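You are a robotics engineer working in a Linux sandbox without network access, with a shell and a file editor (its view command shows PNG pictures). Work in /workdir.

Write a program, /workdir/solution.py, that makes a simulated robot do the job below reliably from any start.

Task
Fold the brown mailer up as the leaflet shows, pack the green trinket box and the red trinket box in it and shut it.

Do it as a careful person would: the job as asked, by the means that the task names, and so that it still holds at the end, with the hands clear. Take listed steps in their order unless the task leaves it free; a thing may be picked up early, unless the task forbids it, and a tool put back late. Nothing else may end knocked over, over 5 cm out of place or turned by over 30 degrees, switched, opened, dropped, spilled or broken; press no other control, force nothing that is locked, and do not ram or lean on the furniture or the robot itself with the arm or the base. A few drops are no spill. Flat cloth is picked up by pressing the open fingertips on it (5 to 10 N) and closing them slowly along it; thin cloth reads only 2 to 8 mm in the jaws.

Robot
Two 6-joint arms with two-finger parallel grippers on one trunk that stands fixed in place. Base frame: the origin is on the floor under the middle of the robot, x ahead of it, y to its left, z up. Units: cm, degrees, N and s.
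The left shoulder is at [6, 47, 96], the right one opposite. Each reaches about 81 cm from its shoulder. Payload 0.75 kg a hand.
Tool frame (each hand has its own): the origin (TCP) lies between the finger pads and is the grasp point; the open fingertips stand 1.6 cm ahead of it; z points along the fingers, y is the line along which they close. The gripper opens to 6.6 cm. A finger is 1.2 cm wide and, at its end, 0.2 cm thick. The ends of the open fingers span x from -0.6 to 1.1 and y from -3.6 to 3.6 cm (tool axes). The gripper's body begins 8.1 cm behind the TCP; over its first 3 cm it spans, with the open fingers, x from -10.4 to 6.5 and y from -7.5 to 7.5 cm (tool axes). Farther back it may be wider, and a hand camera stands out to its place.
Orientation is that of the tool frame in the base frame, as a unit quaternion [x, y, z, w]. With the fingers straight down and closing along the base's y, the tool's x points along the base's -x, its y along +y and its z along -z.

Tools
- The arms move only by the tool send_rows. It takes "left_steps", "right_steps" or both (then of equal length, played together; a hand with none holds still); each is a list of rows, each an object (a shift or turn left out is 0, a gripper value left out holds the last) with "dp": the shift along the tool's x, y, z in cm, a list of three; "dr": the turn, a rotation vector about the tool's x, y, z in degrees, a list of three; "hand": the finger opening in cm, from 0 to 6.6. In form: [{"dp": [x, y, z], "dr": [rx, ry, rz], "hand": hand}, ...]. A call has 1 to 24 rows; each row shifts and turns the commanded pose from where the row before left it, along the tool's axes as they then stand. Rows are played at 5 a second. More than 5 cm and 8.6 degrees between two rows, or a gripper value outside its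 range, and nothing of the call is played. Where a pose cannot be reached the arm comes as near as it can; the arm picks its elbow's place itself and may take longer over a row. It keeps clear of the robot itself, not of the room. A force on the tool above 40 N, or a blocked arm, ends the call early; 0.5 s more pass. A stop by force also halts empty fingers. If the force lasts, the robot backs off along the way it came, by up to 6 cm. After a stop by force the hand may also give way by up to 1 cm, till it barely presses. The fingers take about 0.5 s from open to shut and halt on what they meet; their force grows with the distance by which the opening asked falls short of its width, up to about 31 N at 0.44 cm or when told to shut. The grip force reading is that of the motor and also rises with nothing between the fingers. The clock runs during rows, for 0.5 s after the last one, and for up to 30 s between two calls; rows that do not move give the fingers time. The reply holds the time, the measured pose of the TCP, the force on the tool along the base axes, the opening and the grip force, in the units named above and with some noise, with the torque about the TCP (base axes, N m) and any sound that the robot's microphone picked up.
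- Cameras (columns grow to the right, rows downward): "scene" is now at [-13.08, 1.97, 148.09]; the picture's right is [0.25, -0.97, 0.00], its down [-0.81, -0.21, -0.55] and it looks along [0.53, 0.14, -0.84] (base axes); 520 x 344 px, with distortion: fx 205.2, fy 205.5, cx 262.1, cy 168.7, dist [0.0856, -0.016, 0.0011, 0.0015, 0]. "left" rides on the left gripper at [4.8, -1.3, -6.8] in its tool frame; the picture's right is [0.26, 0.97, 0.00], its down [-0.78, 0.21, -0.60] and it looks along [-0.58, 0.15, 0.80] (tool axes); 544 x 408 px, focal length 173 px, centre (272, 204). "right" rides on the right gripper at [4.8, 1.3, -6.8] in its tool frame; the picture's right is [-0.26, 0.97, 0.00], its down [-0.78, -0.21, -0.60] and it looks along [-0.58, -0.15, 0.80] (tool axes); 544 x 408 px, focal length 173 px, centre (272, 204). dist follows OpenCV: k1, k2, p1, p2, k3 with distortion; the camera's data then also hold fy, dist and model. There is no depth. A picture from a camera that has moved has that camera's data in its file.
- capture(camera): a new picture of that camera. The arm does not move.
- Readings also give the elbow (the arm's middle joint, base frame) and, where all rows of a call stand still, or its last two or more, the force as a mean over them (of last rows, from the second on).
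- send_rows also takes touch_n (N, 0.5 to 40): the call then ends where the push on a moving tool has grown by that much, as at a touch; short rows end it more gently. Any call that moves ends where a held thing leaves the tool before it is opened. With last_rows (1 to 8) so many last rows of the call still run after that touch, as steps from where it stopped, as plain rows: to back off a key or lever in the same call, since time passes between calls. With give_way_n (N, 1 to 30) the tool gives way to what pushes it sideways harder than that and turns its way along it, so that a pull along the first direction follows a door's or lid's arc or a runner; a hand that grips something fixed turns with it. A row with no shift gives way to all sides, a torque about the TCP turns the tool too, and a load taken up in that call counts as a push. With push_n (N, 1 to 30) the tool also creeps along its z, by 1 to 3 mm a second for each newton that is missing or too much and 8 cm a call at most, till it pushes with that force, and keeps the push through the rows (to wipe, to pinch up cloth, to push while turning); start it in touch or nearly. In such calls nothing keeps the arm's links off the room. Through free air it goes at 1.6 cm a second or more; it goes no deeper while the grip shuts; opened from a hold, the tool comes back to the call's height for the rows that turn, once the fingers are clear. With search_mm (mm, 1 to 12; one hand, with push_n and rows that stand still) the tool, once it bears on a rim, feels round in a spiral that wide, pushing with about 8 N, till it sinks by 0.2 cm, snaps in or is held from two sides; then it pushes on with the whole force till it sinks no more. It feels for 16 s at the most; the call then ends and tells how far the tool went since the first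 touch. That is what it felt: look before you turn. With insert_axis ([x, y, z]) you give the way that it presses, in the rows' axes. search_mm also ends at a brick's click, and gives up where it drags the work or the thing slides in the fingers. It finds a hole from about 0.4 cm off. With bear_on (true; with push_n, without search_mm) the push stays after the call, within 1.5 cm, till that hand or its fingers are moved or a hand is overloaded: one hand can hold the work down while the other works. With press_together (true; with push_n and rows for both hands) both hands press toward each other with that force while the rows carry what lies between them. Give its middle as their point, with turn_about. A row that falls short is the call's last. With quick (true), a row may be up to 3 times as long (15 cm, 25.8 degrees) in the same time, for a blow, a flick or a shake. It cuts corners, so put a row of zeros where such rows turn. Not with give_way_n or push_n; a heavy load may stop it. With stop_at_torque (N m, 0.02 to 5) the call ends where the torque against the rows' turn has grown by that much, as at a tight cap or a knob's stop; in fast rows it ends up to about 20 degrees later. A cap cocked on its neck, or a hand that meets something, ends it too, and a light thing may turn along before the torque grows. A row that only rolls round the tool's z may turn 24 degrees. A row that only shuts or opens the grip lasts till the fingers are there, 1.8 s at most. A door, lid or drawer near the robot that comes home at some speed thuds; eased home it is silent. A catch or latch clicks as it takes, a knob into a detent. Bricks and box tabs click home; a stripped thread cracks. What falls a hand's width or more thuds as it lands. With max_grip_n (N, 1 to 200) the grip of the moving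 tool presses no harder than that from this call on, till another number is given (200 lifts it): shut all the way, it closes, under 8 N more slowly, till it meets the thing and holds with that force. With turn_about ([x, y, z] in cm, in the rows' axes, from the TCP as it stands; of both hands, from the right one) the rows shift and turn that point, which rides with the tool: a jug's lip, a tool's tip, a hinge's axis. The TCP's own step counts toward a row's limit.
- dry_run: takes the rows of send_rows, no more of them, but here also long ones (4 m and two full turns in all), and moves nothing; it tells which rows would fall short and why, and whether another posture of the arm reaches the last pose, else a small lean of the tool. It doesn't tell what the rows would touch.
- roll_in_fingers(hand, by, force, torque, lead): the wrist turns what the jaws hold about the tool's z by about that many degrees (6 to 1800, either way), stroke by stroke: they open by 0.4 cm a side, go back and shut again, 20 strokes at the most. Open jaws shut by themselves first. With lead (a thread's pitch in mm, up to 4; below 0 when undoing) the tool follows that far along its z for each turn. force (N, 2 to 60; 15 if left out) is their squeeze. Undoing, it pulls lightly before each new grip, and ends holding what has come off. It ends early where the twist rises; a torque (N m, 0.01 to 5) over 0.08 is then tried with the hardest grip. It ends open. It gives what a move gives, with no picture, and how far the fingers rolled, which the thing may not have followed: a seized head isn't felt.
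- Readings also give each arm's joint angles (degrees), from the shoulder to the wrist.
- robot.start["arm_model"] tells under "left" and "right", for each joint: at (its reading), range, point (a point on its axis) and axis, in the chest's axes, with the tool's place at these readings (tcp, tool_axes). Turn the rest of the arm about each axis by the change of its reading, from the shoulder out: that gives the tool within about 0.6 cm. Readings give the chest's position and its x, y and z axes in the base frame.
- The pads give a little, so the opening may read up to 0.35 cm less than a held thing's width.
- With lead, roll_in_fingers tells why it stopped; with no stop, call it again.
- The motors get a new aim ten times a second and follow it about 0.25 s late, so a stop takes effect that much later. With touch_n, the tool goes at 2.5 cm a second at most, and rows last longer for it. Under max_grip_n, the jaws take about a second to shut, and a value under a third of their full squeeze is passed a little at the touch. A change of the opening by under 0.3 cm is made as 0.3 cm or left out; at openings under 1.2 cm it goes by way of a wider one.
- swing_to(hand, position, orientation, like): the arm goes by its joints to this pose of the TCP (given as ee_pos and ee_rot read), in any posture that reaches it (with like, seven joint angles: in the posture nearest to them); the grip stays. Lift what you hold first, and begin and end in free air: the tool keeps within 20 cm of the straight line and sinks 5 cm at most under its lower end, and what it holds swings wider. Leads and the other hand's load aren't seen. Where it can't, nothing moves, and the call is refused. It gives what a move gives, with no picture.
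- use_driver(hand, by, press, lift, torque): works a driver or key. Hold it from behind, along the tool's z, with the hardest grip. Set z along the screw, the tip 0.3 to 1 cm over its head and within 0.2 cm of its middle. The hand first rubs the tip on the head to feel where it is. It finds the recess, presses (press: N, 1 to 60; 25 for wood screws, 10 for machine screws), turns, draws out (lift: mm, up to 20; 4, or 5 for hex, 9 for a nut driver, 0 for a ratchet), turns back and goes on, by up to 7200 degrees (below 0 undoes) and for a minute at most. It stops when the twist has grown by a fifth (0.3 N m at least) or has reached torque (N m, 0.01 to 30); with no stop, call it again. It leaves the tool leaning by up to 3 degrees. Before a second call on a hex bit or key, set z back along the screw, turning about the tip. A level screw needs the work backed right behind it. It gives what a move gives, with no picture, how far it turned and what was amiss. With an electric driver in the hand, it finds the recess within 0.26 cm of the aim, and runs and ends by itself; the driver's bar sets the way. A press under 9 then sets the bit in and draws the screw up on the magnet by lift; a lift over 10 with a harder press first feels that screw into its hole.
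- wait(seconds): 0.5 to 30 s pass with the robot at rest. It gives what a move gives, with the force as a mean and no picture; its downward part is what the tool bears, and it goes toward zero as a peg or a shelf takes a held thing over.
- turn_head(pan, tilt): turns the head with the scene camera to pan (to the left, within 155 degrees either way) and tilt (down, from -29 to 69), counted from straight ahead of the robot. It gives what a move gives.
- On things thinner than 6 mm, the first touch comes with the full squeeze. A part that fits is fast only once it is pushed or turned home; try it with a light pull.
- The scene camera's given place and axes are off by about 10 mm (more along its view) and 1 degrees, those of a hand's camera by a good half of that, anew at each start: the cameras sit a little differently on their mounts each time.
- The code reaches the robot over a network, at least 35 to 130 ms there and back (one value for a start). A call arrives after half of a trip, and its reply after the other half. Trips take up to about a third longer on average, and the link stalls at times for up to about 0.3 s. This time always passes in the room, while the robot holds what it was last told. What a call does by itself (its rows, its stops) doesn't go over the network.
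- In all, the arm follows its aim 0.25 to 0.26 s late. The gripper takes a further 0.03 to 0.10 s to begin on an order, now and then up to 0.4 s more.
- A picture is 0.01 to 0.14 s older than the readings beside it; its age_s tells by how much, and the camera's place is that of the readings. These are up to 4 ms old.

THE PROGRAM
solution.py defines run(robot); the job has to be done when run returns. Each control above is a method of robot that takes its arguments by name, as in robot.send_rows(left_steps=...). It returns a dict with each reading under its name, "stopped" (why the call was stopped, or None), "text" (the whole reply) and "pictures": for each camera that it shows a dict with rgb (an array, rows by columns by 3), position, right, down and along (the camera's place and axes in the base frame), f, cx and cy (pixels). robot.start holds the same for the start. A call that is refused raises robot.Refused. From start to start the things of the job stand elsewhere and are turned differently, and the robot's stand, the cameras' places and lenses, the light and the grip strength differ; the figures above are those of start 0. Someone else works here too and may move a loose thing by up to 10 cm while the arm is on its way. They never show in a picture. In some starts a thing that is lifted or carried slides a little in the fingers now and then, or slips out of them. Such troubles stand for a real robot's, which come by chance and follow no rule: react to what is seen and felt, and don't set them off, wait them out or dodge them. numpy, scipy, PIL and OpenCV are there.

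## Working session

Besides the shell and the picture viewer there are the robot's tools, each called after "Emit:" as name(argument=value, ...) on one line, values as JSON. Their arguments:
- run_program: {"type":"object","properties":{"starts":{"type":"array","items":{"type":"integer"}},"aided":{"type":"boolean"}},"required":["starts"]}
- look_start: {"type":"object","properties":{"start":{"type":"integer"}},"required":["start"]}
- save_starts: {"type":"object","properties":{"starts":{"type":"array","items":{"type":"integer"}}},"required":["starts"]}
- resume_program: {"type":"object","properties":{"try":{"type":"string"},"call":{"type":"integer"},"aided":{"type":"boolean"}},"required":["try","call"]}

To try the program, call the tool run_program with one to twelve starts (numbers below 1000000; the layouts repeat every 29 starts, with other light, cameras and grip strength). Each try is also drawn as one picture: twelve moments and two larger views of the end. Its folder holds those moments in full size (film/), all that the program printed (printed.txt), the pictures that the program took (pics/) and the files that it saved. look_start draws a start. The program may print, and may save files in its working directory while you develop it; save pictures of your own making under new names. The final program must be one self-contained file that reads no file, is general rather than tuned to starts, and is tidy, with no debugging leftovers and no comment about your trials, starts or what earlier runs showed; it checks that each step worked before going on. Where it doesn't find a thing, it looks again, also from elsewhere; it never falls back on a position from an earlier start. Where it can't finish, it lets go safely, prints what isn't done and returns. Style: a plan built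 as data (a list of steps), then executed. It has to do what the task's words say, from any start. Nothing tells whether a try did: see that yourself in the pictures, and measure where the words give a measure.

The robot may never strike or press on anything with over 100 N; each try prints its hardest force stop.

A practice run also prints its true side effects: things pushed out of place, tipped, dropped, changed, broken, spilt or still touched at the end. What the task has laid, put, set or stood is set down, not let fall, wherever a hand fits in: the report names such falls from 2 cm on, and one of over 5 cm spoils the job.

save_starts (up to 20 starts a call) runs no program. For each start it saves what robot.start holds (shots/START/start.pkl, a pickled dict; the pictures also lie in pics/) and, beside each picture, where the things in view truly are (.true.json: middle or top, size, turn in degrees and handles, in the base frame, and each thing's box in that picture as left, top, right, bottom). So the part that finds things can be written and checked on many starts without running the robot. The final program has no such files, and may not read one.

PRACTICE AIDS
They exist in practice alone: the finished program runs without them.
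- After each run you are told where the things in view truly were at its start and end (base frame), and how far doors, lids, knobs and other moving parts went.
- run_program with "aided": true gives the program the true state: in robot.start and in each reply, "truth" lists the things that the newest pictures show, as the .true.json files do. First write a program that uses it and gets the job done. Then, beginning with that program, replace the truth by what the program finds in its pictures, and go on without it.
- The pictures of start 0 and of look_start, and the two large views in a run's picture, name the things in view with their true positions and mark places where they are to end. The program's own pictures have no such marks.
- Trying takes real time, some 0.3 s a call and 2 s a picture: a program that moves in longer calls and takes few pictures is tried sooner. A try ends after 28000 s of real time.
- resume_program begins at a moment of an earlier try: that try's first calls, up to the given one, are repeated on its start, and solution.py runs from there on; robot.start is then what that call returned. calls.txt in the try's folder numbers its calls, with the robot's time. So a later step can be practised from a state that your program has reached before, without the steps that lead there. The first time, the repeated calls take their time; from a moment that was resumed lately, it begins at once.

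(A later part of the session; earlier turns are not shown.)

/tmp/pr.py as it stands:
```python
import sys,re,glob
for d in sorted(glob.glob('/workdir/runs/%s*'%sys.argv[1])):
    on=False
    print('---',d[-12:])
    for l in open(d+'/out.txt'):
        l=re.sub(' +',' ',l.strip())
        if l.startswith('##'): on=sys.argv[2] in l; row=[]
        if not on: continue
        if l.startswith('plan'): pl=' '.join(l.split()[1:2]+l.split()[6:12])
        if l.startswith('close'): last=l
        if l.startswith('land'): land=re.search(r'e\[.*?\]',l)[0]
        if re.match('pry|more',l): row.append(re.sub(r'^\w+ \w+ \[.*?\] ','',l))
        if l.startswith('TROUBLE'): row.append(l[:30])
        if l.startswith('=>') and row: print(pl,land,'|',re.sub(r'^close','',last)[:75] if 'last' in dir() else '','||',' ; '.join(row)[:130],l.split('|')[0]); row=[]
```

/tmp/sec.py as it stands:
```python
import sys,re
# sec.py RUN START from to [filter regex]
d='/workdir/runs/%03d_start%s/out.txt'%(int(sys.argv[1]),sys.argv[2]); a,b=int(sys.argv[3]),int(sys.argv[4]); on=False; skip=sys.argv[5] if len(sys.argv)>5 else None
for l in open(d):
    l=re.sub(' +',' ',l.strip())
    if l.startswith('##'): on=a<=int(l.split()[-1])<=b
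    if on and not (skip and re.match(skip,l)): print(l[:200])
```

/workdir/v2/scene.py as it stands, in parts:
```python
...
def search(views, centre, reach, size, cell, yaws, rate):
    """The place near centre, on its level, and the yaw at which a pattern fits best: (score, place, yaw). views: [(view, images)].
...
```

```bash
cd /workdir; python3 /tmp/sec.py 056 1 100 290 | cut -c1-170; python3 /tmp/sec.py 056 27 100 205 | cut -c1-170
```

```text
## lift the front wall off the table 108
here 3.7
plan left cost 4.2 gap 0.46 z[0.0 0.2 -1.0] x[-1.0 0.0 0.0] hold [4.0 1.5 0.4] z[-0.4 0.2 -0.9]
hold r118 [3.9 1.5 0.3] e[0 0 0] F[-2 1 24] o0.0 g18
glance | fit -0.1 0.0 0.1 [179, 108, 63]
plan left cost 2.7 gap 0.39 z[0.0 0.2 -1.0] x[-1.0 0.0 0.0]
land l127 [-4.4 -8.5 0.7] e[1 1 4] F[-5 -1 15] o6.0 g0
close 0.07 3.5 l129 [-4.4 -8.4 0.7] e[0 1 1] F[-2 -2 1] o5.1 g0
close 0.07 4.5 l130 [-4.4 -8.5 0.7] e[0 0 1] F[-3 -3 2] o4.9 g2 |38.9 14.5 -82
close 0.05 5.5 l131 [-4.4 -8.5 0.7] e[0 0 1] F[-3 -4 3] o4.9 g1
close 0.05 6.0 l132 [-4.4 -8.4 0.7] e[0 0 1] F[-2 -4 3] o4.9 g2
close 0.05 6.6 l133 [-4.4 -8.6 0.7] e[0 -1 1] F[0 -10 4] o4.6 g4
STOP ['row 2 (row 2: the arm would meet the other arm; short by 0.4 cm and 0.0 degrees)']
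TROUBLE a pose is out of reach
=> |40.3 14.5 -90 | fit 0.0 0.0 0.1 [217, 227, 63]
## lift the front wall off the table 143
here 3.6
plan left cost 4.1 gap 0.46 z[0.0 0.2 -1.0] x[-1.0 0.0 0.0] hold [4.0 1.5 0.5] z[-0.7 0.0 -0.7]
hold r153 [4.2 1.3 0.5] e[0 0 0] F[-1 1 26] o0.0 g18
glance | fit 0.0 0.0 0.0 [174, 56, 62]
plan left cost 2.1 gap 0.46 z[0.0 0.2 -1.0] x[-1.0 0.0 0.0]
land l167 [-2.2 -8.5 0.7] e[0 1 4] F[-3 -3 13] o6.0 g1
close 0.07 3.5 l169 [-2.4 -8.3 0.7] e[-1 1 1] F[-1 -2 0] o5.1 g1
close 0.06 4.5 l170 [-2.4 -8.3 0.7] e[-1 1 1] F[-1 -2 2] o5.1 g2
close 0.06 5.2 l171 [-2.4 -8.3 0.7] e[-1 1 1] F[-1 -3 2] o5.1 g1
close 0.03 6.0 l172 [-2.3 -8.4 0.7] e[-1 0 1] F[-1 -5 4] o4.9 g2
close 0.00 6.0 l173 [-2.3 -8.5 0.6] e[-1 0 0] F[0 -10 5] o4.7 g4
close -0.01 6.0 l174 [-2.3 -8.5 0.6] e[-1 0 1] F[-1 -16 6] o4.7 g7
STOP stopped in row 4 (right hand): the force on the tool passed its limit at 40 N (t []
TROUBLE stopped in row 4 (right hand): the force on the tool passed its limit at 40 N (the readings are from after the stop); the commanded pose is now the measured one
=> |41.1 14.5 -94 | fit 0.0 0.0 -0.1 [229, 246, 65]
## lift the front wall off the table 185
here 3.5
plan left cost 4.0 gap 0.46 z[0.0 0.2 -1.0] x[-1.0 0.0 0.0] hold [4.0 1.5 0.3] z[-0.7 0.0 -0.7]
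hold r192 [3.9 1.3 0.3] e[-1 0 0] F[-1 2 22] o0.0 g18 |41.3 14.7 -94
glance | fit -0.1 0.0 0.2 [189, 79, 64]
plan left cost 2.1 gap 0.46 z[0.0 0.2 -1.0] x[-1.0 0.0 0.0]
land l204 [-2.2 -8.5 0.7] e[0 1 3] F[-6 -6 11] o6.0 g1
close 0.14 3.5 l206 [-2.2 -8.4 0.8] e[-1 1 1] F[-2 -3 1] o5.1 g1
close 0.14 6.3 l207 [-2.2 -8.4 0.8] e[0 1 2] F[-2 -3 2] o5.1 g1
close 0.00 9.1 l208 [-2.2 -8.5 0.6] e[0 0 0] F[-1 -4 5] o4.9 g2
close -0.01 9.1 l209 [-2.2 -8.5 0.6] e[0 0 0] F[-1 -4 5] o4.9 g2
close -0.03 9.1 l210 [-2.2 -8.5 0.6] e[-1 -1 0] F[2 -9 6] o4.7 g5
close -0.04 9.1 l211 [-2.3 -8.5 0.5] e[-1 -1 0] F[-1 -14 2] o4.5 g6 |41.3 14.7 -95
pry l212 [-3.1 -5.6 4.6] e[-9 15 4] F[-1 -1 -2] o2.2 g0 |41.7 14.8 -97
=> |41.7 14.8 -97 | fit 0.0 0.1 0.1 [243, 277, 72]
## lift the front wall off the table 222
plan left cost 4.0 gap 0.46 z[0.0 0.2 -1.0] x[-1.0 0.0 0.0] hold [4.0 1.5 0.3] z[-0.7 0.0 -0.7]
hold r231 [4.0 1.6 0.3] e[0 0 0] F[1 0 21] o0.0 g18
glance | fit 0.0 -0.1 0.1 [193, 78, 62]
plan left cost 2.1 gap 0.46 z[0.0 0.2 -1.0] x[-1.0 0.0 0.0]
land l242 [-2.2 -8.4 0.7] e[0 1 3] F[-3 -4 16] o6.1 g1
close 0.06 3.5 l244 [-2.4 -8.4 0.7] e[-1 0 1] F[-2 -2 1] o5.1 g0
close 0.04 4.3 l245 [-2.4 -8.5 0.6] e[-2 -1 1] F[-1 -6 5] o4.8 g2
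close -0.01 4.6 l246 [-2.4 -8.5 0.6] e[-2 -1 1] F[-2 -5 9] o4.8 g2
close -0.01 4.6 l247 [-2.4 -8.4 0.6] e[-1 -1 1] F[-2 -7 7] o4.8 g3
close -0.01 4.6 l248 [-2.3 -8.5 0.6] e[-1 -1 0] F[-1 -10 6] o4.7 g4
close -0.00 4.6 l249 [-2.8 -8.1 0.6] e[-6 3 1] F[-2 -13 1] o4.6 g5 |42.1 14.9 -99
pry l250 [-3.2 -5.7 4.4] e[-10 12 2] F[-1 0 -2] o1.7 g0 |42.2 14.9 -100
=> |42.3 15.0 -100 | fit 0.0 0.0 0.1 [246, 273, 68]
## lift the front wall off the table 258
plan left cost 4.0 gap 0.46 z[0.0 0.2 -1.0] x[-1.0 0.0 0.0] hold [4.0 1.5 0.3] z[-0.7 0.0 -0.7]
hold r267 [4.0 1.6 0.3] e[0 0 0] F[-2 1 21] o0.0 g17 |42.4 15.2 -100
glance | fit 0.0 -0.1 0.0 [203, 79, 57]
plan left cost 2.1 gap 0.46 z[0.0 0.2 -1.0] x[1.0 0.0 0.0]
land l276 [-2.1 -8.4 0.7] e[1 1 3] F[-2 -4 8] o6.0 g0
close 0.05 3.5 l278 [-2.2 -8.5 0.7] e[-1 -1 0] F[-2 -2 0] o5.3 g0
close 0.12 4.1 l279 [-2.2 -8.4 0.7] e[-1 0 1] F[-1 -4 2] o4.9 g2
close 0.07 6.4 l280 [-2.2 -8.4 0.7] e[-1 0 1] F[0 -5 4] o5.0 g2
close 0.03 7.3 l281 [-2.2 -8.4 0.7] e[-1 0 1] F[-1 -6 5] o5.0 g2
close 0.01 7.3 l282 [-2.2 -8.6 0.6] e[0 -2 0] F[0 -11 5] o4.6 g5
close 0.02 7.3 l283 [-2.2 -8.6 0.6] e[-1 -2 1] F[-2 -15 3] o4.5 g6 |42.4 15.2 -101
pry l284 [-2.9 -5.9 4.6] e[-7 11 3] F[0 -1 -3] o1.6 g1 |42.8 15.2 -103
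=> |42.7 15.2 -103 | fit 0.0 0.0 -0.1 [246, 273, 61]
## lift the front wall off the table 101
here 3.0
plan right cost 2.7 gap 0.45 z[0.0 0.2 -1.0] x[-1.0 0.0 0.0] hold [0.0 1.5 0.5] z[0.4 -0.2 -0.9]
hold l112 [-0.1 1.3 0.6] e[0 0 0] F[5 3 24] o0.0 g26
glance | fit 0.0 0.0 0.0 [33, 198, 164]
plan right cost 2.3 gap 0.45 z[0.0 0.2 -1.0] x[1.0 0.0 0.0]
land r126 [2.3 -8.5 0.6] e[1 0 2] F[6 -5 3] o6.0 g1
close 0.05 3.5 r128 [2.5 -8.3 0.6] e[2 1 0] F[3 -4 2] o5.1 g2
close 0.05 4.0 r129 [2.5 -8.3 0.6] e[2 1 1] F[-1 -2 1] o5.0 g2
close 0.03 4.4 r130 [2.5 -8.3 0.5] e[2 1 1] F[-1 -2 1] o5.1 g2
close 0.04 4.4 r131 [2.5 -8.4 0.5] e[2 1 1] F[2 -5 2] o5.0 g2
close 0.07 4.7 r132 [2.5 -8.5 0.5] e[3 0 1] F[3 -10 1] o4.6 g4
close 0.06 5.6 r133 [2.5 -8.6 0.5] e[3 -1 1] F[5 -18 2] o4.5 g6
pry r134 [4.8 -4.4 4.3] e[26 27 2] F[4 -5 0] o1.1 g0
=> |40.9 10.0 -72 | fit 0.0 -0.1 0.1 [170, 274, 203]
## lift the front wall off the table 142
plan right cost 3.0 gap 0.45 z[0.0 0.2 -1.0] x[-1.0 0.0 0.0] hold [0.0 1.5 0.5] z[0.4 -0.2 -0.9]
hold l150 [0.0 1.5 0.6] e[0 0 0] F[1 0 22] o0.0 g26
glance | fit 0.0 0.1 -0.1 [35, 193, 167]
plan right cost 2.3 gap 0.44 z[0.0 0.2 -1.0] x[1.0 0.0 0.0]
land r159 [2.1 -8.4 0.6] e[-1 1 2] F[3 -3 5] o6.0 g0
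close 0.07 3.5 r161 [2.3 -8.3 0.6] e[1 1 1] F[4 -5 2] o5.1 g1
close 0.05 4.4 r162 [2.3 -8.3 0.6] e[1 2 1] F[-1 -2 3] o5.2 g2
close 0.04 4.9 r163 [2.3 -8.3 0.5] e[1 2 1] F[1 -3 3] o5.2 g1
close 0.01 5.1 r164 [2.2 -8.3 0.5] e[1 2 1] F[-1 -3 6] o5.2 g2
close 0.03 5.1 r165 [2.3 -8.4 0.5] e[2 0 1] F[2 -10 5] o4.9 g4
close 0.04 5.2 r166 [2.3 -8.5 0.5] e[2 0 1] F[5 -18 3] o4.8 g6
pry r167 [4.8 -4.5 4.2] e[26 26 1] F[6 -7 2] o3.2 g0
=> |40.9 9.9 -72 | fit 0.0 0.0 0.0 [196, 265, 205]
## lift the front wall off the table 175
plan right cost 2.7 gap 0.44 z[0.0 0.2 -1.0] x[-1.0 0.0 0.0] hold [0.0 1.5 0.5] z[0.4 -0.2 -0.9]
hold l183 [0.0 1.6 0.6] e[0 0 0] F[2 0 22] o0.0 g25 F=2
glance | fit -0.1 0.1 0.0 [35, 192, 166]
plan right cost 2.3 gap 0.44 z[0.0 0.2 -1.0] x[-1.0 0.0 0.0]
land r195 [2.3 -8.3 0.6] e[1 2 2] F[1 0 5] o6.0 g0
close 0.04 3.5 r197 [2.4 -8.4 0.5] e[1 -1 0] F[0 -2 1] o5.1 g2
close 0.04 3.6 r198 [2.4 -8.4 0.5] e[1 -1 1] F[0 -4 1] o5.1 g1
close 0.03 3.9 r199 [2.4 -8.4 0.5] e[1 -1 1] F[0 -4 2] o5.1 g2
close 0.00 3.9 r200 [2.4 -8.5 0.5] e[1 -2 0] F[-2 -4 6] o4.8 g3
close 0.02 3.9 r201 [2.4 -8.5 0.5] e[2 -2 1] F[1 -10 3] o4.8 g5
close 0.05 3.9 r202 [2.5 -8.4 0.5] e[2 -1 1] F[5 -18 1] o4.9 g6
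pry r203 [2.4 -7.2 3.8] e[2 -3 -3] F[7 -15 4] o4.8 g5 F=41
=> F=17 |40.9 9.9 -72 | fit 0.0 0.1 0.0 [247, 240, 170]
```

```bash
cd /workdir; python3 /tmp/pr.py 056 'back ear as' | cut -c1-200 | awk '{$2="";$3="";$4="";$5="";$6="";$7=""; print}' ; python3 /tmp/pr.py 056 'side flap off' | cut -c1-260| awk '{$2="";$3="";$4="";$5="";$6="";$7=""; print}'
```

```text
---      
---      
left       e[1 2 3] | 0.03 6.7 l250 [-10.8 8.0 0.4] e[0 -1 0] F[-9 0 3] o4.5 g3 || e[-2 0 1] F[-7 -2 2] o4.0 g2 lbe=46 => F=81 lbe=18 lfe=-23 rfe=-23
---      
left       e[0 0 2] | -0.04 3.5 l326 [-11.0 7.9 0.2] e[-2 1 0] F[-8 0 6] o3.8 g4 |42.0 10.0 -68 || e[-3 0 2] F[-5 0 2] o3.0 g2 lbe=48 => F=81 lbe=20 lfe=-20 rfe=-20
---      
left       e[1 -1 2] | 0.05 5.5 l247 [-10.7 7.8 0.4] e[-1 0 1] F[-9 -2 3] o5.0 g3 || e[-3 0 1] F[-7 -2 1] o4.4 g2 lbe=46 => F=80 lbe=18 lfe=-23 rfe=-23
---      
left       e[0 1 1] | 0.04 7.5 l275 [-11.0 7.9 0.2] e[-2 0 1] F[-8 0 2] o4.5 g3 |40.0 10.5 -71 || e[-1 1 5] F[-7 0 2] o3.8 g2 lbe=52 => F=80 lbe=21 lfe=-19 rfe=-19
---      
left       e[1 -1 1] | 0.05 5.4 l232 [-10.7 7.7 0.2] e[0 -1 1] F[-8 -3 5] o5.1 g3 || e[-1 -1 0] F[-5 -1 1] o5.1 g2 lbe=44 => F=80 lbe=17 lfe=-15 rfe=-15
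---      
left       e[1 -1 2] | 0.06 5.4 l171 [-10.9 7.7 0.3] e[-2 -1 1] F[-9 0 1] o4.7 g2 || e[-1 -2 1] F[-6 -1 2] o4.7 g2 lbe=45 => F=81 lbe=18 lfe=-23 rfe=-23
---      
left       e[2 1 3] | 0.02 4.1 l280 [-10.7 8.0 0.4] e[0 0 1] F[-8 -1 2] o5.1 g3 || e[0 0 4] F[-5 0 4] o4.3 g2 lbe=50 => F=80 lbe=20 lfe=-20 rfe=-20
---      
left       e[-1 -1 2] | 0.02 3.9 l305 [-11.0 7.7 0.3] e[-1 -1 0] F[-5 3 3] o4.5 g3 || e[-1 -2 1] F[-5 -2 4] o4.2 g3 lbe=45 => F=82 lbe=18 lfe=-24 rfe=-24
---      
left       e[2 1 2] | 0.00 3.5 l244 [-10.7 8.0 0.3] e[-1 0 0] F[-8 0 3] o4.9 g4 || e[-1 1 1] F[-6 -1 3] o4.5 g2 lbe=46 => F=80 lbe=19 lfe=-23 rfe=-23
---      
---      
right       e[-1 2 1] | 0.01 3.6 r506 [17.1 0.1 0.1] e[1 0 0] F[10 -1 1] o4.2 g4 || e[0 -4 -3] F[6 -4 2] o0.3 g5 ri=12 ro=36 rt=49 => B=32 F=81 lbe=86 lfe=90 rbe=91 rfe=81 ro=12 rt=22
left       e[0 0 2] | 0.03 6.3 l641 [-17.3 0.1 0.3] e[-2 1 1] F[-9 0 1] o4.2 g4 || e[-2 -1 -1] F[-6 -2 1] o0.3 g6 lbe=83 li=13 lo=39 lt=43 => B=88 F=88 lbe=83 lfe=90 lo=13 lt=19 rbe=90 rfe=90 ri=86 ro=90 rt=93
---      
right       e[-2 2 2] | -0.02 5.4 r584 [16.9 0.2 0.3] e[0 0 0] F[9 -2 4] o4.8 g4 || e[-6 -4 -3] F[4 -4 1] o0.0 g6 => B=29 F=81 lbe=87 lfe=91 rbe=92 rfe=82
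right       e[0 0 -1] | 0.13 14.1 r617 [17.0 0.1 0.1] e[-2 0 2] F[8 -1 11] o4.3 g4 || e[-5 0 -2] F[4 -2 1] o0.7 g1 ri=12 ro=36 rt=52 => B=29 F=81 lbe=87 lfe=91 rbe=92 rfe=82 ro=12 rt=22
left       e[0 -1 2] | 0.04 6.3 l794 [-17.2 -0.2 0.3] e[-1 -1 1] F[-6 2 0] o4.0 g3 |37.8 3.7 -85 || e[3 -7 -2] F[-4 -2 0] o0.0 g0 lt=19 => B=87 F=89 lbe=70 lfe=90 lt=19 rbe=90 rfe=90 ri=89 ro=89 rt=90
---      
right       e[1 -1 0] | 0.07 6.8 r501 [16.8 -0.3 0.2] e[-4 -1 1] F[6 3 3] o4.8 g3 || e[1 -4 -3] F[7 -3 1] o0.3 g6 ri=14 ro=32 rt=50 => B=28 F=81 lbe=88 lfe=90 rbe=92 rfe=87 ri=3 ro=10 rt=23
left       e[0 0 2] | 0.04 7.4 l634 [-17.3 0.0 0.3] e[-2 0 1] F[-11 -1 3] o3.9 g4 || e[2 -2 -2] F[-5 -1 1] o0.0 g26 lt=10 ri=90 => B=87 F=88 lbe=83 lfe=90 lt=10 rbe=90 rfe=90 ri=90 ro=89 rt=89
left       e[0 0 2] | 0.08 9.0 l665 [-17.0 -0.2 0.4] e[0 -1 1] F[-7 -1 8] o4.1 g4 || e[-2 -4 -3] F[-6 -3 1] o0.2 g17 li=9 lo=51 lt=25 => B=87 F=88 lbe=84 lfe=90 li=3 lo=51 lt=13 rbe=90 rfe=90 ri=89 ro=89 rt=90
---      
right       e[-1 1 0] | 0.01 7.6 r526 [17.0 0.1 0.1] e[0 0 0] F[8 0 3] o4.9 g5 || e[0 -2 -1] F[6 -3 1] o0.3 g7 ri=13 ro=36 rt=51 => B=29 F=80 lbe=86 lfe=88 rbe=93 rfe=86 ro=11 rt=22
left       e[2 2 2] | 0.03 5.3 l663 [-17.1 0.4 0.3] e[-1 1 1] F[-9 0 0] o5.0 g3 || e[-1 -1 -2] F[-5 -2 1] o0.3 g15 li=14 lo=37 lt=51 ri=89 |36.2 4.0 -87 => B=87 F=88 lbe=86 lfe=87 lo=37 lt=22 rbe=90 rfe=90 ri=89 ro=89 rt=90
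---      
right       e[0 1 0] | 0.02 6.0 r471 [17.1 0.1 0.1] e[0 0 1] F[10 -3 5] o4.5 g4 || e[-5 -5 -2] F[6 -8 1] o0.4 g6 ri=11 ro=44 rt=44 => B=34 F=80 lbe=86 lfe=89 rbe=90 rfe=78 ri=3 ro=16 rt=21
---      
right       e[0 1 0] | 0.05 7.1 r416 [17.0 0.1 0.2] e[-1 0 1] F[9 0 8] o4.7 g2 || e[0 -2 -2] F[6 -3 1] o1.9 g1 ri=13 ro=33 rt=46 => B=29 F=81 lbe=85 lfe=89 rbe=91 rfe=87 ro=10 rt=19
left       e[0 1 2] | 0.00 5.5 l558 [-17.3 0.0 0.3] e[-2 0 0] F[-10 1 5] o4.3 g3 || e[0 -4 -2] F[-4 -1 0] o0.0 g2 lt=7 => B=87 F=88 lbe=81 lfe=88 lt=7 rbe=90 rfe=90 ri=90 ro=89 rt=90
left       e[0 0 2] | 0.05 8.6 l587 [-17.3 0.0 0.3] e[-2 0 1] F[-12 0 7] o3.9 g2 li=2 || e[-1 -1 -1] F[-6 -2 4] o0.2 g24 lbe=84 li=10 lo=48 lt=30 => B=87 F=88 lbe=84 lfe=88 lo=18 lt=12 rbe=90 rfe=90 ri=89 ro=89 rt=90
---      
right       e[-2 2 1] | 0.06 7.3 r521 [17.0 0.0 0.2] e[0 -1 1] F[11 -3 7] o4.7 g4 || e[-3 -4 -2] F[2 -1 2] o1.6 g1 ri=10 ro=48 rt=29 => B=29 F=81 lbe=86 lfe=90 rbe=91 rfe=90 ro=19 rt=12
left       e[1 1 3] | 0.03 3.5 l665 [-17.2 0.2 0.4] e[-2 1 1] F[-11 -1 0] o4.5 g4 || e[0 -1 -2] F[-6 -1 1] o0.3 g6 lbe=82 li=12 lo=39 lt=48 => B=87 F=88 lbe=82 lfe=90 lo=13 lt=21 rbe=90 rfe=90 ri=86 ro=90 rt=93
---      
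right       e[2 -1 0] | 0.10 8.2 r555 [17.1 -0.2 0.2] e[-2 -1 1] F[7 0 3] o4.5 g4 || e[1 -4 -3] F[6 -3 1] o1.5 g1 ri=12 ro=34 rt=44 => B=30 F=82 lbe=86 lfe=88 rbe=90 rfe=88 ro=10 rt=18
left       e[3 0 2] | 0.03 4.7 l709 [-17.0 0.1 0.3] e[-2 1 1] F[-11 0 2] o4.5 g4 lo=1 |38.9 1.5 || e[-2 -1 -1] F[-6 -2 2] o0.3 g6 lbe=84 li=10 lo=48 lt=32 => B=87 F=88 lbe=84 lfe=88 li=3 lo=19 lt=14 rbe=90 rfe=90 ri=86 ro=90 rt=93
---      
right       e[1 0 0] | 0.11 13.6 r499 [17.1 0.1 0.2] e[-1 1 1] F[10 -2 10] o4.5 g4 || e[0 -1 -1] F[5 -3 1] o3.0 g1 ri=12 ro=36 rt=35 => B=31 F=81 lbe=87 lfe=88 rbe=92 rfe=87 ro=11 rt=13
left       e[2 2 2] | 0.05 3.7 l641 [-16.9 0.2 0.4] e[0 0 1] F[-9 0 0] o4.8 g4 rbe=91 rfe=91 || e[2 -1 -1] F[-4 -2 0] o0.0 g16 lt=7 => B=87 F=88 lbe=83 lfe=88 lt=7 rbe=90 rfe=90 ri=90 ro=89 rt=90
left       e[-1 0 2] | 0.08 8.9 l679 [-17.3 0.0 0.4] e[0 0 1] F[-9 1 7] o3.9 g3 li=3 lt=5 || e[-3 -1 -2] F[-7 -3 2] o0.3 g6 li=12 lo=43 lt=35 => B=87 F=88 lbe=83 lfe=88 li=3 lo=15 lt=14 rbe=90 rfe=90 ri=89 ro=89 rt=90
```

```bash
cd /workdir; grep -n '^##' runs/056_start2/out.txt | cut -c1-70 | tail -22; python3 /tmp/sec.py 056 2 395 600 'close|land' | cut -c1-190
```

```text
20:## draw the board aside 54
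31:## lift the front wall off the table 76
47:## lift the front wall off the table 99
62:## lift the front wall off the table 135
77:## raise the front wall 172
95:## lift a back ear as a handle 210
110:## crease that ear 242
130:## raise the back wall 284
147:## fold the right back ear in 329
166:## fold the right front ear in 366
185:## fold the left front ear in 403
204:## lift the right side flap off the table 446
218:## raise the right outer wall 480
232:## roll the right inner wall over the ears 511
269:## roll the right inner wall over the ears 571
304:## roll the right inner wall over the ears 631
338:## roll the right inner wall over the ears 687
372:## roll the right inner wall over the ears 741
406:## roll the right inner wall over the ears 798
409:## roll the right inner wall over the ears 803
420:## roll the right inner wall over the ears 822
459:## roll the right inner wall over the ears 873
## fold the left front ear in 403
plan left cost 3.1 gap 0.30 z[0.2 0.0 -1.0] x[0.0 -1.0 0.0] hold [4.2 -5.8 3.3] z[-0.5 0.0 -0.9]
hold r414 [4.2 -5.8 3.3] e[0 0 0] F[0 0 23] o0.2 g33 F=89 |38.0 8.1 -80
glance | fit 0.1 0.1 -0.3 [224, 16, 173]
plan left cost 1.4 gap 0.28 z[0.0 0.0 -1.0] x[1.0 0.0 0.0]
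f x[0 0 0] l424 [-11.5 -8.1 2.3] e[-3 -1 -2] F[-2 -2 1] o0.0 g23 |38.0 8.1 -79
f x[1 0 1] l425 [-11.8 -7.1 2.4] e[-1 0 -1] F[0 -1 -3] o0.0 g23 lfe=-1
f x[1 0 1] l426 [-12.1 -6.1 2.5] e[-1 2 0] F[-2 -2 -1] o0.0 g22 lfe=13 |38.0 8.1 -80
f x[1 0 1] l427 [-11.9 -5.1 2.6] e[0 -2 0] F[-3 -4 3] o0.0 g22 lfe=28
f x[1 0 1] l428 [-11.3 -4.0 2.7] e[1 -3 0] F[-4 -3 1] o0.0 g23 lfe=48
f x[1 1 1] l429 [-10.5 -2.8 2.7] e[0 -1 0] F[-4 -4 3] o0.0 g23 lfe=65
f x[1 1 1] l430 [-9.4 -2.2 2.6] e[0 -1 -1] F[-4 -2 2] o0.0 g23 lfe=83
f x[1 2 1] l431 [-8.6 -2.0 2.7] e[-1 -2 -1] F[-5 -2 2] o0.0 g23 lfe=99
f x[2 2 1] l432 [-7.4 -1.9 2.7] e[-1 -1 0] F[-5 -2 3] o0.0 g22 lfe=120
f x[2 3 1] l433 [-6.1 -2.5 2.6] e[0 -2 -1] F[-5 -1 2] o0.0 g23 lfe=142
f x[2 3 1] l434 [-5.1 -3.2 2.6] e[0 -1 0] F[-5 -1 1] o0.0 g23 lfe=158
f x[2 3 1] l435 [-4.5 -4.0 2.6] e[0 3 0] F[-4 0 2] o0.0 g23 lfe=172
mis [26, 2, 0] 1
=> B=34 F=80 lbe=86 lfe=89 rbe=90 rfe=78 |37.5 6.8 -75 | fit 0.1 0.0 -0.1 [202, 250, 229] F+4 rfe+12 WRONG
## lift the right side flap off the table 446
plan right cost 0.3 gap 1.00 z[-0.1 0.0 -1.0] x[0.0 -1.0 0.0] hold [1.0 -1.5 0.4] z[0.1 -0.2 -1.0]
hold l455 [0.9 -1.4 0.5] e[0 0 0] F[3 0 23] o0.0 g23
glance | fit 0.0 -0.1 -0.1 [14, 138, 193] rfe+12 WRONG
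plan right cost 0.0 gap 1.00 z[-0.1 0.0 -1.0] x[0.0 -1.0 0.0]
pry r473 [11.5 -0.5 8.7] e[-5 -5 -2] F[6 -8 1] o0.4 g6 ri=11 ro=44 rt=44
=> B=34 F=80 lbe=86 lfe=89 rbe=90 rfe=78 ri=3 ro=16 rt=21 |37.6 6.8 -75 | fit 0.0 0.0 0.5 [222, 221, 307] F+3 rfe+11 rt-3
## raise the right outer wall 480
plan right cost 1.9 gap 0.89 z[-0.2 0.0 -1.0] x[0.0 -1.0 0.0] hold [-3.0 0.5 0.4] z[0.5 0.0 -0.9]
hold l486 [-3.1 0.5 0.5] e[0 0 0] F[1 1 24] o0.0 g23
glance | fit 0.0 0.0 0.2 [33, 181, 243] lbe+3 rfe+11
plan right cost 0.2 gap 0.87 z[-0.2 0.0 -1.0] x[0.0 -1.0 0.0]
f x[0 0 0] r496 [15.6 -1.2 4.5] e[-4 -4 0] F[5 -5 1] o3.6 g0 rt=23
f x[0 1 0] r497 [15.1 -1.3 5.1] e[-1 -5 -4] F[1 0 -2] o3.6 g0 ro=22
f x[0 2 1] r498 [14.1 -1.1 6.5] e[2 -3 -4] F[1 -1 -4] o3.6 g1 ri=4 ro=29 rt=25
f x[-1 3 1] r499 [12.5 -0.7 8.1] e[2 1 1] F[4 -6 0] o3.6 g0 ri=6 ro=38 rt=29
f x[-1 3 1] r500 [10.8 -0.6 8.9] e[3 2 1] F[6 -5 0] o3.6 g0 ri=9 ro=44 rt=37
f x[-2 3 0] r501 [8.5 -0.6 9.2] e[1 2 0] F[7 -6 1] o3.6 g0 ri=12 ro=53 rt=46
f x[-1 3 1] r502 [6.3 -0.7 9.1] e[1 1 -1] F[7 -5 2] o3.6 g0 F=78 rfe=82 ro=64 rt=51
f x[-1 2 1] r503 [4.4 -0.7 8.4] e[3 1 -2] F[7 -6 2] o3.6 g0 rfe=85 ro=74 rt=59
=> B=34 F=78 lbe=86 lfe=89 rbe=90 rfe=85 ri=4 ro=35 rt=28 |37.7 6.7 -74 | fit 0.0 0.0 -0.7 [128, 216, 210] ro-4 rt+4 ri+3
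## roll the right inner wall over the ears 511
plan right cost 3.8 gap 0.67 z[-0.4 0.2 -0.9] x[-0.1 -1.0 -0.2] hold [-8.4 2.5 2.2] z[0.0 0.3 -0.9]
grip l518 [-8.3 5.5 3.9] e[-1 1 1] F[1 0 0] o0.2 g34 lbe=90 |37.8 7.1 -74
f x[0 0 0] l519 [-8.3 5.5 3.9] e[1 1 1] F[4 2 -1] o0.2 g33
f x[0 0 0] l520 [-8.6 4.9 3.8] e[-1 2 1] F[3 4 4] o0.2 g34 B=41 |37.7 7.3 -73
f x[0 0 -1] l521 [-8.6 4.4 3.7] e[-2 4 3] F[3 4 4] o0.2 g33 B=49
f x[1 -1 -2] l522 [-8.5 3.9 3.5] e[-1 5 5] F[2 3 9] o0.2 g33 B=56
f x[1 -1 -4] l523 [-8.5 2.7 2.5] e[0 -1 0] F[0 2 13] o0.2 g33 B=77
f x[1 -1 -4] l524 [-8.6 2.1 1.4] e[-1 -3 -4] F[4 6 17] o0.2 g33 B=92 lbe=88
hold l528 [-9.0 2.0 1.7] e[-3 -4 -2] F[0 -1 0] o0.2 g33 B=87 |37.6 7.6 -71
glance | fit 0.1 -0.1 0.2 [54, 192, 186] ri+3
plan right cost 4.2 gap -0.16 z[-0.4 0.3 -0.9] x[-0.1 -1.0 -0.3]
f x[0 0 0] r536 [18.7 -1.6 4.8] e[1 -1 -2] F[3 -5 2] o6.3 g0 |37.8 7.5 -72 t1
f x[0 0 1] r537 [15.4 -1.6 6.8] e[0 -1 -1] F[1 -1 -4] o6.3 g0 ro=51 rt=32 |37.8 7.6 -72
f x[0 0 1] r538 [10.6 -1.8 7.6] e[-2 -3 0] F[3 -4 1] o6.3 g0 lbe=91 ri=6 ro=76 rt=40 |37.6 7.6 -74
f x[0 1 1] r539 [8.1 -1.7 6.6] e[-2 -2 -1] F[4 -4 2] o6.3 g0 rfe=89 ri=9 ro=88 rt=51
f x[0 1 1] r540 [6.1 -1.8 5.6] e[-1 -3 -1] F[7 -5 3] o4.6 g1 rfe=98 ri=14 ro=90 rt=67 |37.4 7.7 -74
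f x[0 2 1] r541 [6.0 -1.6 5.0] e[-1 -1 1] F[6 -7 6] o4.7 g2 ri=19 rt=70
f x[0 2 1] r542 [6.0 -1.5 4.2] e[-2 0 2] F[2 -2 5] o4.6 g0 ri=31 |37.4 7.9 -74
f x[0 2 0] r543 [6.1 -1.6 3.1] e[-2 -1 -3] F[4 -4 5] o4.4 g1 rfe=96 ri=58 rt=66
f x[1 1 2] r544 [6.4 -1.9 2.3] e[-3 -4 -3] F[3 -3 4] o3.7 g1 rfe=91 ri=79 ro=89 rt=63 |37.4 7.8 -75
f x[2 1 3] r545 [6.9 -1.7 1.9] e[-2 -2 -2] F[2 -4 3] o3.0 g0 F=80 rfe=89 ri=92 rt=60 |37.5 7.7 -74
squeeze r547 [8.0 -1.6 1.8] e[0 -1 -2] F[-1 3 -3] o0.8 g33 F=82 ri=118 ro=90 |37.5 7.4 -72
rock 8 r548 [7.8 -1.5 1.7] e[-2 0 -2] F[-4 5 0] o1.3 g4 ri=116 |37.6 7.5 -72 t1
rock 8 r549 [8.0 -1.5 1.7] e[0 0 -2] F[-3 4 -2] o1.2 g33 |37.6 7.4 -73 t2
rock -3 r550 [8.3 -1.6 1.6] e[3 -1 -3] F[5 -4 13] o0.8 g22 rt=63 |37.5 7.2 -72 t2
rock 8 r551 [8.1 -1.6 1.6] e[1 -1 -3] F[-4 4 -1] o1.3 g5 rt=60
rock 8 r552 [8.2 -1.6 1.6] e[2 -1 -3] F[-3 4 -2] o1.1 g33 rt=62
rock -3 r553 [8.4 -1.7 1.5] e[4 -2 -4] F[5 -7 15] o0.8 g34 lbe=89 rt=64 |37.5 7.0 -72 t2
rock 12 r554 [8.0 -1.8 1.1] e[1 -3 -9] F[-5 6 -4] o1.6 g6 ri=114 rt=59 |37.4 7.1 -73 t2
rock 12 r555 [8.2 -1.8 1.1] e[2 -3 -9] F[-5 6 -5] o1.5 g33
rock -3 r556 [8.5 -1.9 1.0] e[5 -4 -10] F[4 -4 9] o0.8 g26 ri=116 rt=64 |37.4 6.9 -73 t2
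rock 8 r557 [8.2 -1.8 1.0] e[2 -3 -9] F[-3 4 -3] o1.3 g4 B=85 rt=61 |37.5 7.1 -73 t1
rock 8 r558 [8.4 -1.9 0.9] e[4 -4 -10] F[-5 6 -4] o1.1 g33 |37.4 6.8 -73 t2
rock -3 r559 [8.5 -2.0 0.8] e[5 -5 -11] F[5 -4 8] o0.8 g33 rt=64
open r562 [8.5 -3.9 6.4] e[1 0 -4] F[-4 5 -1] o3.2 g0 B=82 rbe=88 rfe=87 ri=71 ro=65 rt=38 |37.5 7.0 -73 t3
=> B=59 F=80 lbe=89 lfe=89 rbe=88 rfe=87 ri=68 ro=52 rt=36 |37.1 7.1 -73 | fit 0.0 0.0 0.1 [161, 169, 236] B-13 rbe+4 rt+29 ri-34 WRONG
## roll the right inner wall over the ears 571
plan right cost 4.6 gap 0.57 z[-0.5 0.2 -0.8] x[-0.1 -1.0 -0.2] hold [-8.4 2.5 2.2] z[0.0 0.3 -0.9]
grip l579 [-8.0 4.5 3.8] e[1 -1 1] F[0 -1 -1] o0.2 g33 B=47 |37.2 7.1 -72
f x[0 0 0] l580 [-8.1 4.7 3.8] e[3 0 1] F[5 2 -1] o0.2 g33 |37.3 7.2 -73
f x[-1 0 0] l581 [-8.3 4.3 3.5] e[2 3 2] F[4 3 0] o0.2 g33 B=55 |37.4 7.4 -72
f x[-2 -1 0] l582 [-8.3 3.7 3.3] e[1 4 4] F[3 4 3] o0.2 g33 B=62 |37.4 7.4 -71
f x[-2 -2 -1] l583 [-8.2 2.9 2.6] e[2 1 2] F[0 2 11] o0.2 g33 B=77
f x[-3 -2 -2] l584 [-8.4 2.3 1.6] e[0 -2 -3] F[7 5 18] o0.2 g33 B=92 lbe=87 |37.4 7.4 -71 t1
hold l587 [-8.4 2.3 1.9] e[-1 -2 -2] F[0 1 1] o0.2 g33 B=86 |37.4 7.5 -70
glance | fit 0.1 -0.1 0.0 [53, 132, 183]
plan right cost 4.3 gap -0.16 z[-0.5 0.3 -0.8] x[-0.2 -1.0 -0.3]
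f x[0 0 0] r596 [8.7 -1.4 5.2] e[1 1 0] F[1 -1 -2] o6.3 g0 lbe=89 |37.5 7.4 -71 t1
f x[0 0 0] r597 [7.7 -1.6 5.8] e[-1 -1 -1] F[0 -1 -2] o6.3 g0 ro=64
f x[0 0 0] r598 [6.4 -1.9 6.2] e[-3 -4 0] F[4 -5 0] o6.3 g1 lbe=91 ro=81 |37.3 7.5 -72 t1
f x[0 1 0] r599 [5.6 -1.7 6.3] e[-2 -2 0] F[5 -5 3] o6.3 g1 rbe=90 rfe=90 ro=90
f x[0 1 0] r600 [5.4 -1.8 4.6] e[-8 -3 2] F[6 -5 3] o4.9 g1 lbe=95 |36.7 8.0 -76 t1
f x[2 1 0] r601 [5.5 -1.7 4.1] e[-6 -2 1] F[1 1 3] o4.9 g0 ri=72 ro=88 rt=37
f x[3 0 0] r602 [6.0 -1.7 3.3] e[-3 -2 -1] F[5 -5 2] o4.4 g1 rfe=88 ri=84 ro=84 rt=44 |36.5 7.7 -76 t1
f x[3 0 0] r603 [6.3 -1.7 2.4] e[-3 -2 -2] F[3 -5 2] o3.7 g0 ri=95 ro=87 rt=49 |36.4 7.7 -77 t1
f x[4 0 1] r604 [7.4 -1.5 2.0] e[3 0 -2] F[2 -4 1] o2.9 g1 lbe=93 ri=109 ro=89 rt=54 |36.7 7.6 -75
squeeze r606 [7.9 -1.4 2.0] e[-1 1 0] F[-3 4 0] o0.9 g33 lbe=90 rfe=90 ri=121 rt=59 |36.7 7.2 -73
rock 8 r607 [7.5 -1.5 1.9] e[-5 0 0] F[-7 7 -2] o1.4 g5 ri=117 rt=57 |36.6 7.4 -73
rock 8 r608 [7.8 -1.4 1.9] e[-2 1 0] F[-5 5 -1] o1.2 g33 |36.6 7.1 -72 t1
rock -3 r609 [8.1 -1.5 1.8] e[1 0 -1] F[3 -3 12] o0.8 g33 ri=119 rt=61 |36.7 6.9 -72 t1
rock 8 r610 [7.8 -1.6 1.6] e[-2 -1 -3] F[-4 4 -4] o1.4 g5 ri=117 rt=58 |36.7 7.1 -73
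rock 8 r611 [8.1 -1.6 1.5] e[1 -1 -5] F[-7 7 -6] o1.2 g32 |36.7 6.8 -72 t1
rock -3 r612 [8.1 -1.7 1.4] e[2 -2 -5] F[2 -2 8] o0.8 g31 ri=118 rt=61 |36.7 6.9 -73 t1
rock 12 r613 [7.8 -1.6 1.6] e[-2 -1 -4] F[-4 6 -3] o1.7 g5 ri=114 rt=57 |36.8 7.0 -72
rock 12 r614 [8.1 -1.7 1.5] e[1 -2 -5] F[-6 6 -6] o1.5 g33 ri=116 |36.7 6.7 -72 t1
rock -3 r615 [8.2 -1.8 1.3] e[2 -3 -7] F[4 -3 9] o0.8 g29 ri=119 rt=61
rock 8 r616 [7.9 -1.7 1.5] e[-1 -2 -4] F[-7 7 -4] o1.4 g6 B=85 ri=116 rt=59 |36.8 7.0 -73
rock 8 r617 [8.3 -1.9 1.3] e[3 -4 -6] F[-2 3 -6] o1.2 g32 lbe=89 |36.6 6.7 -72 t1
rock -3 r618 [8.2 -1.9 1.2] e[2 -4 -7] F[2 -3 8] o0.8 g21 ri=118 rt=62 |36.6 6.9 -73 t1
open r621 [7.9 -3.6 7.2] e[-2 2 -1] F[-4 6 -2] o3.2 g0 B=83 F=82 lbe=91 rfe=87 ri=71 ro=53 rt=36 |37.1 7.4 -73 t2
=> B=48 F=80 lbe=89 lfe=89 rbe=89 rfe=87 ri=70 ro=52 rt=36 |36.9 7.4 -73 | fit -0.1 -0.1 0.5 [176, 162, 229] F+4 rt+31 ri-34 WRONG
```

```bash
cd /workdir; cat > /tmp/rl.py <<'E'
import re,sys,glob
run=sys.argv[1]
for f in sorted(glob.glob('/workdir/runs/%s_start*/out.txt'%run)):
    A={}; cur=None
    for l in open(f):
        A.update({k:int(v) for k,v in re.findall(r'\b([a-zA-Z]{1,3})=(-?\d+)',l)})
        if l.startswith('##'):
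            if cur: print(' '.join(cur))
            cur=None
            if 'roll the' in l: s=l.split()[3][0]; cur=[f.split('start')[1].split('/')[0],s,l.split()[-1]]; go=False
        elif cur:
            if ' plan ' in l and 'hold' not in l: cur.append(l.split()[1][0]+re.search(r'z\[.*?\]',l)[0]+' x'+re.search(r'x\[(\S+ \S+)',l)[1].split()[1]); go=True; first=True
            elif go and l.strip().startswith('f x'):
                if first: cur.append('y'+re.search(r'\d \[(\S+) (\S+)',l)[2]); first=False
                if A.get(s+'o',0)>80: cur.append('%d/%d'%(A.get(s+'t',0),A.get(s+'i',0)))
            elif go and ('squeeze' in l or 'rock -3' in l): cur.append('%s%d%s'%(l.split()[0][0],A.get(s+'t',0),'!'*l.count('click')))
            elif 'TROUBLE' in l: cur.append('TR')
            elif '=>' in l: cur.append('=> %d/%d/%d fe%d be%d F%d B%d'%tuple(A.get(k,0) for k in (s+'o',s+'t',s+'i',s+'fe',s+'be','F','B')))
E
python3 /tmp/rl.py 056; python3 /tmp/rl.py 054 | head -20
```

```text
10 r 555 rz[-0.3 0.1 -0.9] x1.0 y-0.4 74/12 79/12 79/16 77/42 80/60 83/69 s71 r80!! => 90/79/100 fe90 be90 F88 B88
10 l 682 lz[0.3 -0.1 -0.9] x1.0 y-1.7 49/9 72/12 79/12 87/12 99/16 99/38 99/52 s99 r75 r76 r83 => 90/83/96 fe90 be90 F89 B89
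12 r 671 rz[-0.3 0.2 -0.9] x-1.0 y-1.9 57/6 71/12 80/12 82/20 84/33 84/56 84/69 s71 r78 r78 r80 r79 => 90/78/102 fe90 be90 F83 B83
15 r 547 rz[-0.3 0.2 -0.9] x-1.0 y-1.6 56/10 69/15 78/15 81/21 79/39 83/59 88/65 s73 r84!! => 90/83/96 fe90 be90 F88 B86
15 l 706 lz[0.3 0.0 -0.9] x1.0 y-1.6 18/4 48/12 72/12 77/12 87/12 99/16 99/38 99/54 s99 r78 r88 => 90/87/92 fe90 be90 F89 B89
19 r 573 rz[-0.3 0.1 -0.9] x1.0 y-1.6 51/8 71/14 77/14 79/18 76/37 76/64 78/78 s71 r80 r80!! => 90/79/100 fe90 be90 F88 B87
19 l 705 lz[0.3 0.0 -0.9] x1.0 y-1.7 34/6 48/10 72/12 78/12 85/12 99/16 99/34 99/46 s99 r77 r80 r80 => 90/80/99 fe90 be90 F89 B89
2 r 511 rz[-0.4 0.3 -0.9] x-1.0 y-1.6 51/9 67/14 70/19 70/31 66/58 63/79 60/92 s60 r63 r64 r64 r64 => 52/36/68 fe87 be88 F80 B59
2 r 571 rz[-0.5 0.3 -0.8] x-1.0 y-1.4 36/68 36/68 36/68 37/72 44/84 49/95 54/109 s59 r61 r61 r61 r62 => 52/36/70 fe87 be89 F80 B48
2 r 631 rz[-0.5 0.2 -0.8] x-1.0 y-1.6 36/70 36/72 43/85 47/98 53/108 s59 r62 r62 r61 r62 => 52/36/70 fe87 be90 F80 B57
2 r 687 rz[-0.5 0.2 -0.8] x-1.0 y-1.7 36/70 36/70 42/86 47/95 52/106 s59 r61 r62 r62 r63 => 52/35/70 fe89 be87 F80 B57
2 r 741 rz[-0.5 0.2 -0.8] x-1.0 y-1.8 36/72 36/72 36/72 42/83 47/95 54/109 s59 r61 r62 r61 r62 => 52/36/71 fe87 be90 F80 B50
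2 r 798 => 52/36/71 fe87 be90 F80 B50
2 r 803 lz[0.0 0.1 -1.0] x0.0 => 52/35/70 fe87 be90 F80 B48
2 r 822 rz[-0.5 0.2 -0.8] x-1.0 y-1.8 36/72 36/72 42/84 47/94 51/106 s59 r61 r61 r61 r61 => 52/36/71 fe87 be90 F80 B50
21 r 462 rz[-0.3 0.2 -0.9] x-1.0 y-1.6 52/7 66/19 76/14 83/16 90/26 94/44 97/56 s97 r72 r82!! => 90/82/97 fe90 be90 F88 B87
21 l 630 lz[0.3 0.0 -0.9] x1.0 y-1.6 17/3 47/11 70/11 78/11 86/11 99/15 99/33 99/49 s97 r73 r82 => 90/82/97 fe90 be90 F89 B89
27 r 572 rz[-0.3 0.1 -0.9] x1.0 y-1.8 16/1 46/11 64/22 74/20 78/24 81/36 81/60 89/66 s72 r81!! => 90/80/99 fe90 be90 F88 B87
27 l 704 lz[0.3 -0.1 -0.9] x1.0 y-1.5 29/3 49/11 71/11 79/11 88/11 99/16 99/33 99/46 s96 r70 r83 => 90/83/96 fe90 be90 F89 B89
5 r 601 rz[-0.3 0.0 -0.9] x1.0 y-1.6 23/1 48/10 74/10 79/10 84/14 89/28 93/47 96/57 s94 r72 r80!! => 90/80/99 fe90 be90 F88 B88
5 l 753 lz[0.3 -0.1 -0.9] x1.0 y-1.5 18/3 46/13 70/13 77/11 89/11 99/13 99/36 99/51 s99 r74 r82 => 90/82/97 fe90 be90 F89 B89
7 r 546 rz[-0.4 0.2 -0.9] x-1.0 y-1.9 18/1 48/11 73/11 76/11 81/20 86/33 92/48 94/60 s72 r84!! => 90/83/96 fe90 be90 F88 B86
7 l 721 lz[0.3 0.0 -0.9] x1.0 y-1.7 20/4 50/12 75/12 79/12 88/12 99/16 99/37 99/51 s96 r80!! => 90/80/99 fe90 be90 F89 B89
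0 r 507 => 44/13/1 fe87 be92 F80 B45
0 r 536 lz[0.0 0.2 -1.0] x0.0 => 44/13/1 fe87 be92 F80 B44
0 r 556 rz[-0.3 0.1 -0.9] x1.0 y0.7 16/1 39/11 71/11 78/11 80/17 76/42 76/68 80/76 s70 r73 => 90/72/106 fe90 be90 F83 B82
0 l 935 lz[0.3 0.0 -0.9] x1.0 y-1.5 34/9 34/11 34/11 34/11 34/15 34/36 34/50 s34 r34 => 90/80/99 fe90 be90 F88 B87
10 r 546 rz[-0.4 0.0 -0.9] x1.0 y-1.7 57/6 72/11 75/13 78/22 77/47 77/63 80/70 s72 r77 => 90/76/103 fe90 be90 F83 B83
10 l 727 lz[0.3 0.0 -0.9] x1.0 y-1.8 51/9 71/12 77/12 86/12 99/17 99/33 99/49 s99 r73 r77 => 90/79/100 fe90 be90 F89 B87
13 r 539 rz[-0.3 0.1 -0.9] x1.0 y-1.8 51/8 71/15 80/13 83/18 77/39 85/54 88/60 s85 r82!! => 90/81/98 fe90 be90 F88 B87
13 l 672 lz[0.3 0.0 -0.9] x1.0 y-1.6 49/11 70/13 78/13 87/13 99/16 99/36 99/53 s99 r76 => 90/79/100 fe90 be90 F88 B87
3 r 595 rz[-0.3 0.1 -0.9] x1.0 y-1.5 25/1 44/11 69/12 76/12 79/17 79/40 82/57 85/63 s85 r71 => 90/70/106 fe89 be90 F83 B82
8 r 558 rz[-0.4 0.3 -0.9] x-1.0 y-1.7 22/1 45/11 70/11 72/15 75/27 72/50 72/67 72/82 s70 r67 => 51/39/63 fe86 be89 F79 B45
8 r 609 rz[-0.4 0.3 -0.9] x-1.0 y-1.7 s-12 r-8 r-4 r-4 => 51/-10/75 fe84 be84 F79 B44
8 r 700 rz[-0.4 0.1 -0.9] x1.0 y-0.3 27/77 43/59 53/48 TR => 54/14/74 fe87 be90 F72 B49
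8 r 736 rz[-0.4 0.3 -0.9] x-1.0 y-1.6 -34/127 s-7 r-7 r-5 r-3 => 52/-3/76 fe82 be82 F76 B46
8 r 790 rz[-0.4 0.3 -0.9] x-1.0 y-1.2 -3/99 -3/102 -3/132 -3/131 -3/131 s-3 r-3 r-3 r-3 => 52/-31/83 fe84 be82 F79 B45 => 52/-31/83 fe84 be82 F79 B45
8 r 847 => 52/-31/83 fe84 be82 F79 B45
8 r 852 rz[0.0 0.2 -1.0] x0.0 => 52/-31/83 fe84 be82 F79 B44
8 r 874 rz[-0.4 0.3 -0.9] x-1.0 y-1.9 -22/109 -19/116 -15/125 -8/134 13/128 28/124 s45 r58 => 53/14/84 fe86 be90 F79 B48
8 r 925 rz[-0.4 0.3 -0.9] x-1.0 y-1.6 s-14 r-9 r-6 r-6 => 53/-4/84 fe86 be86 F85 B44
```

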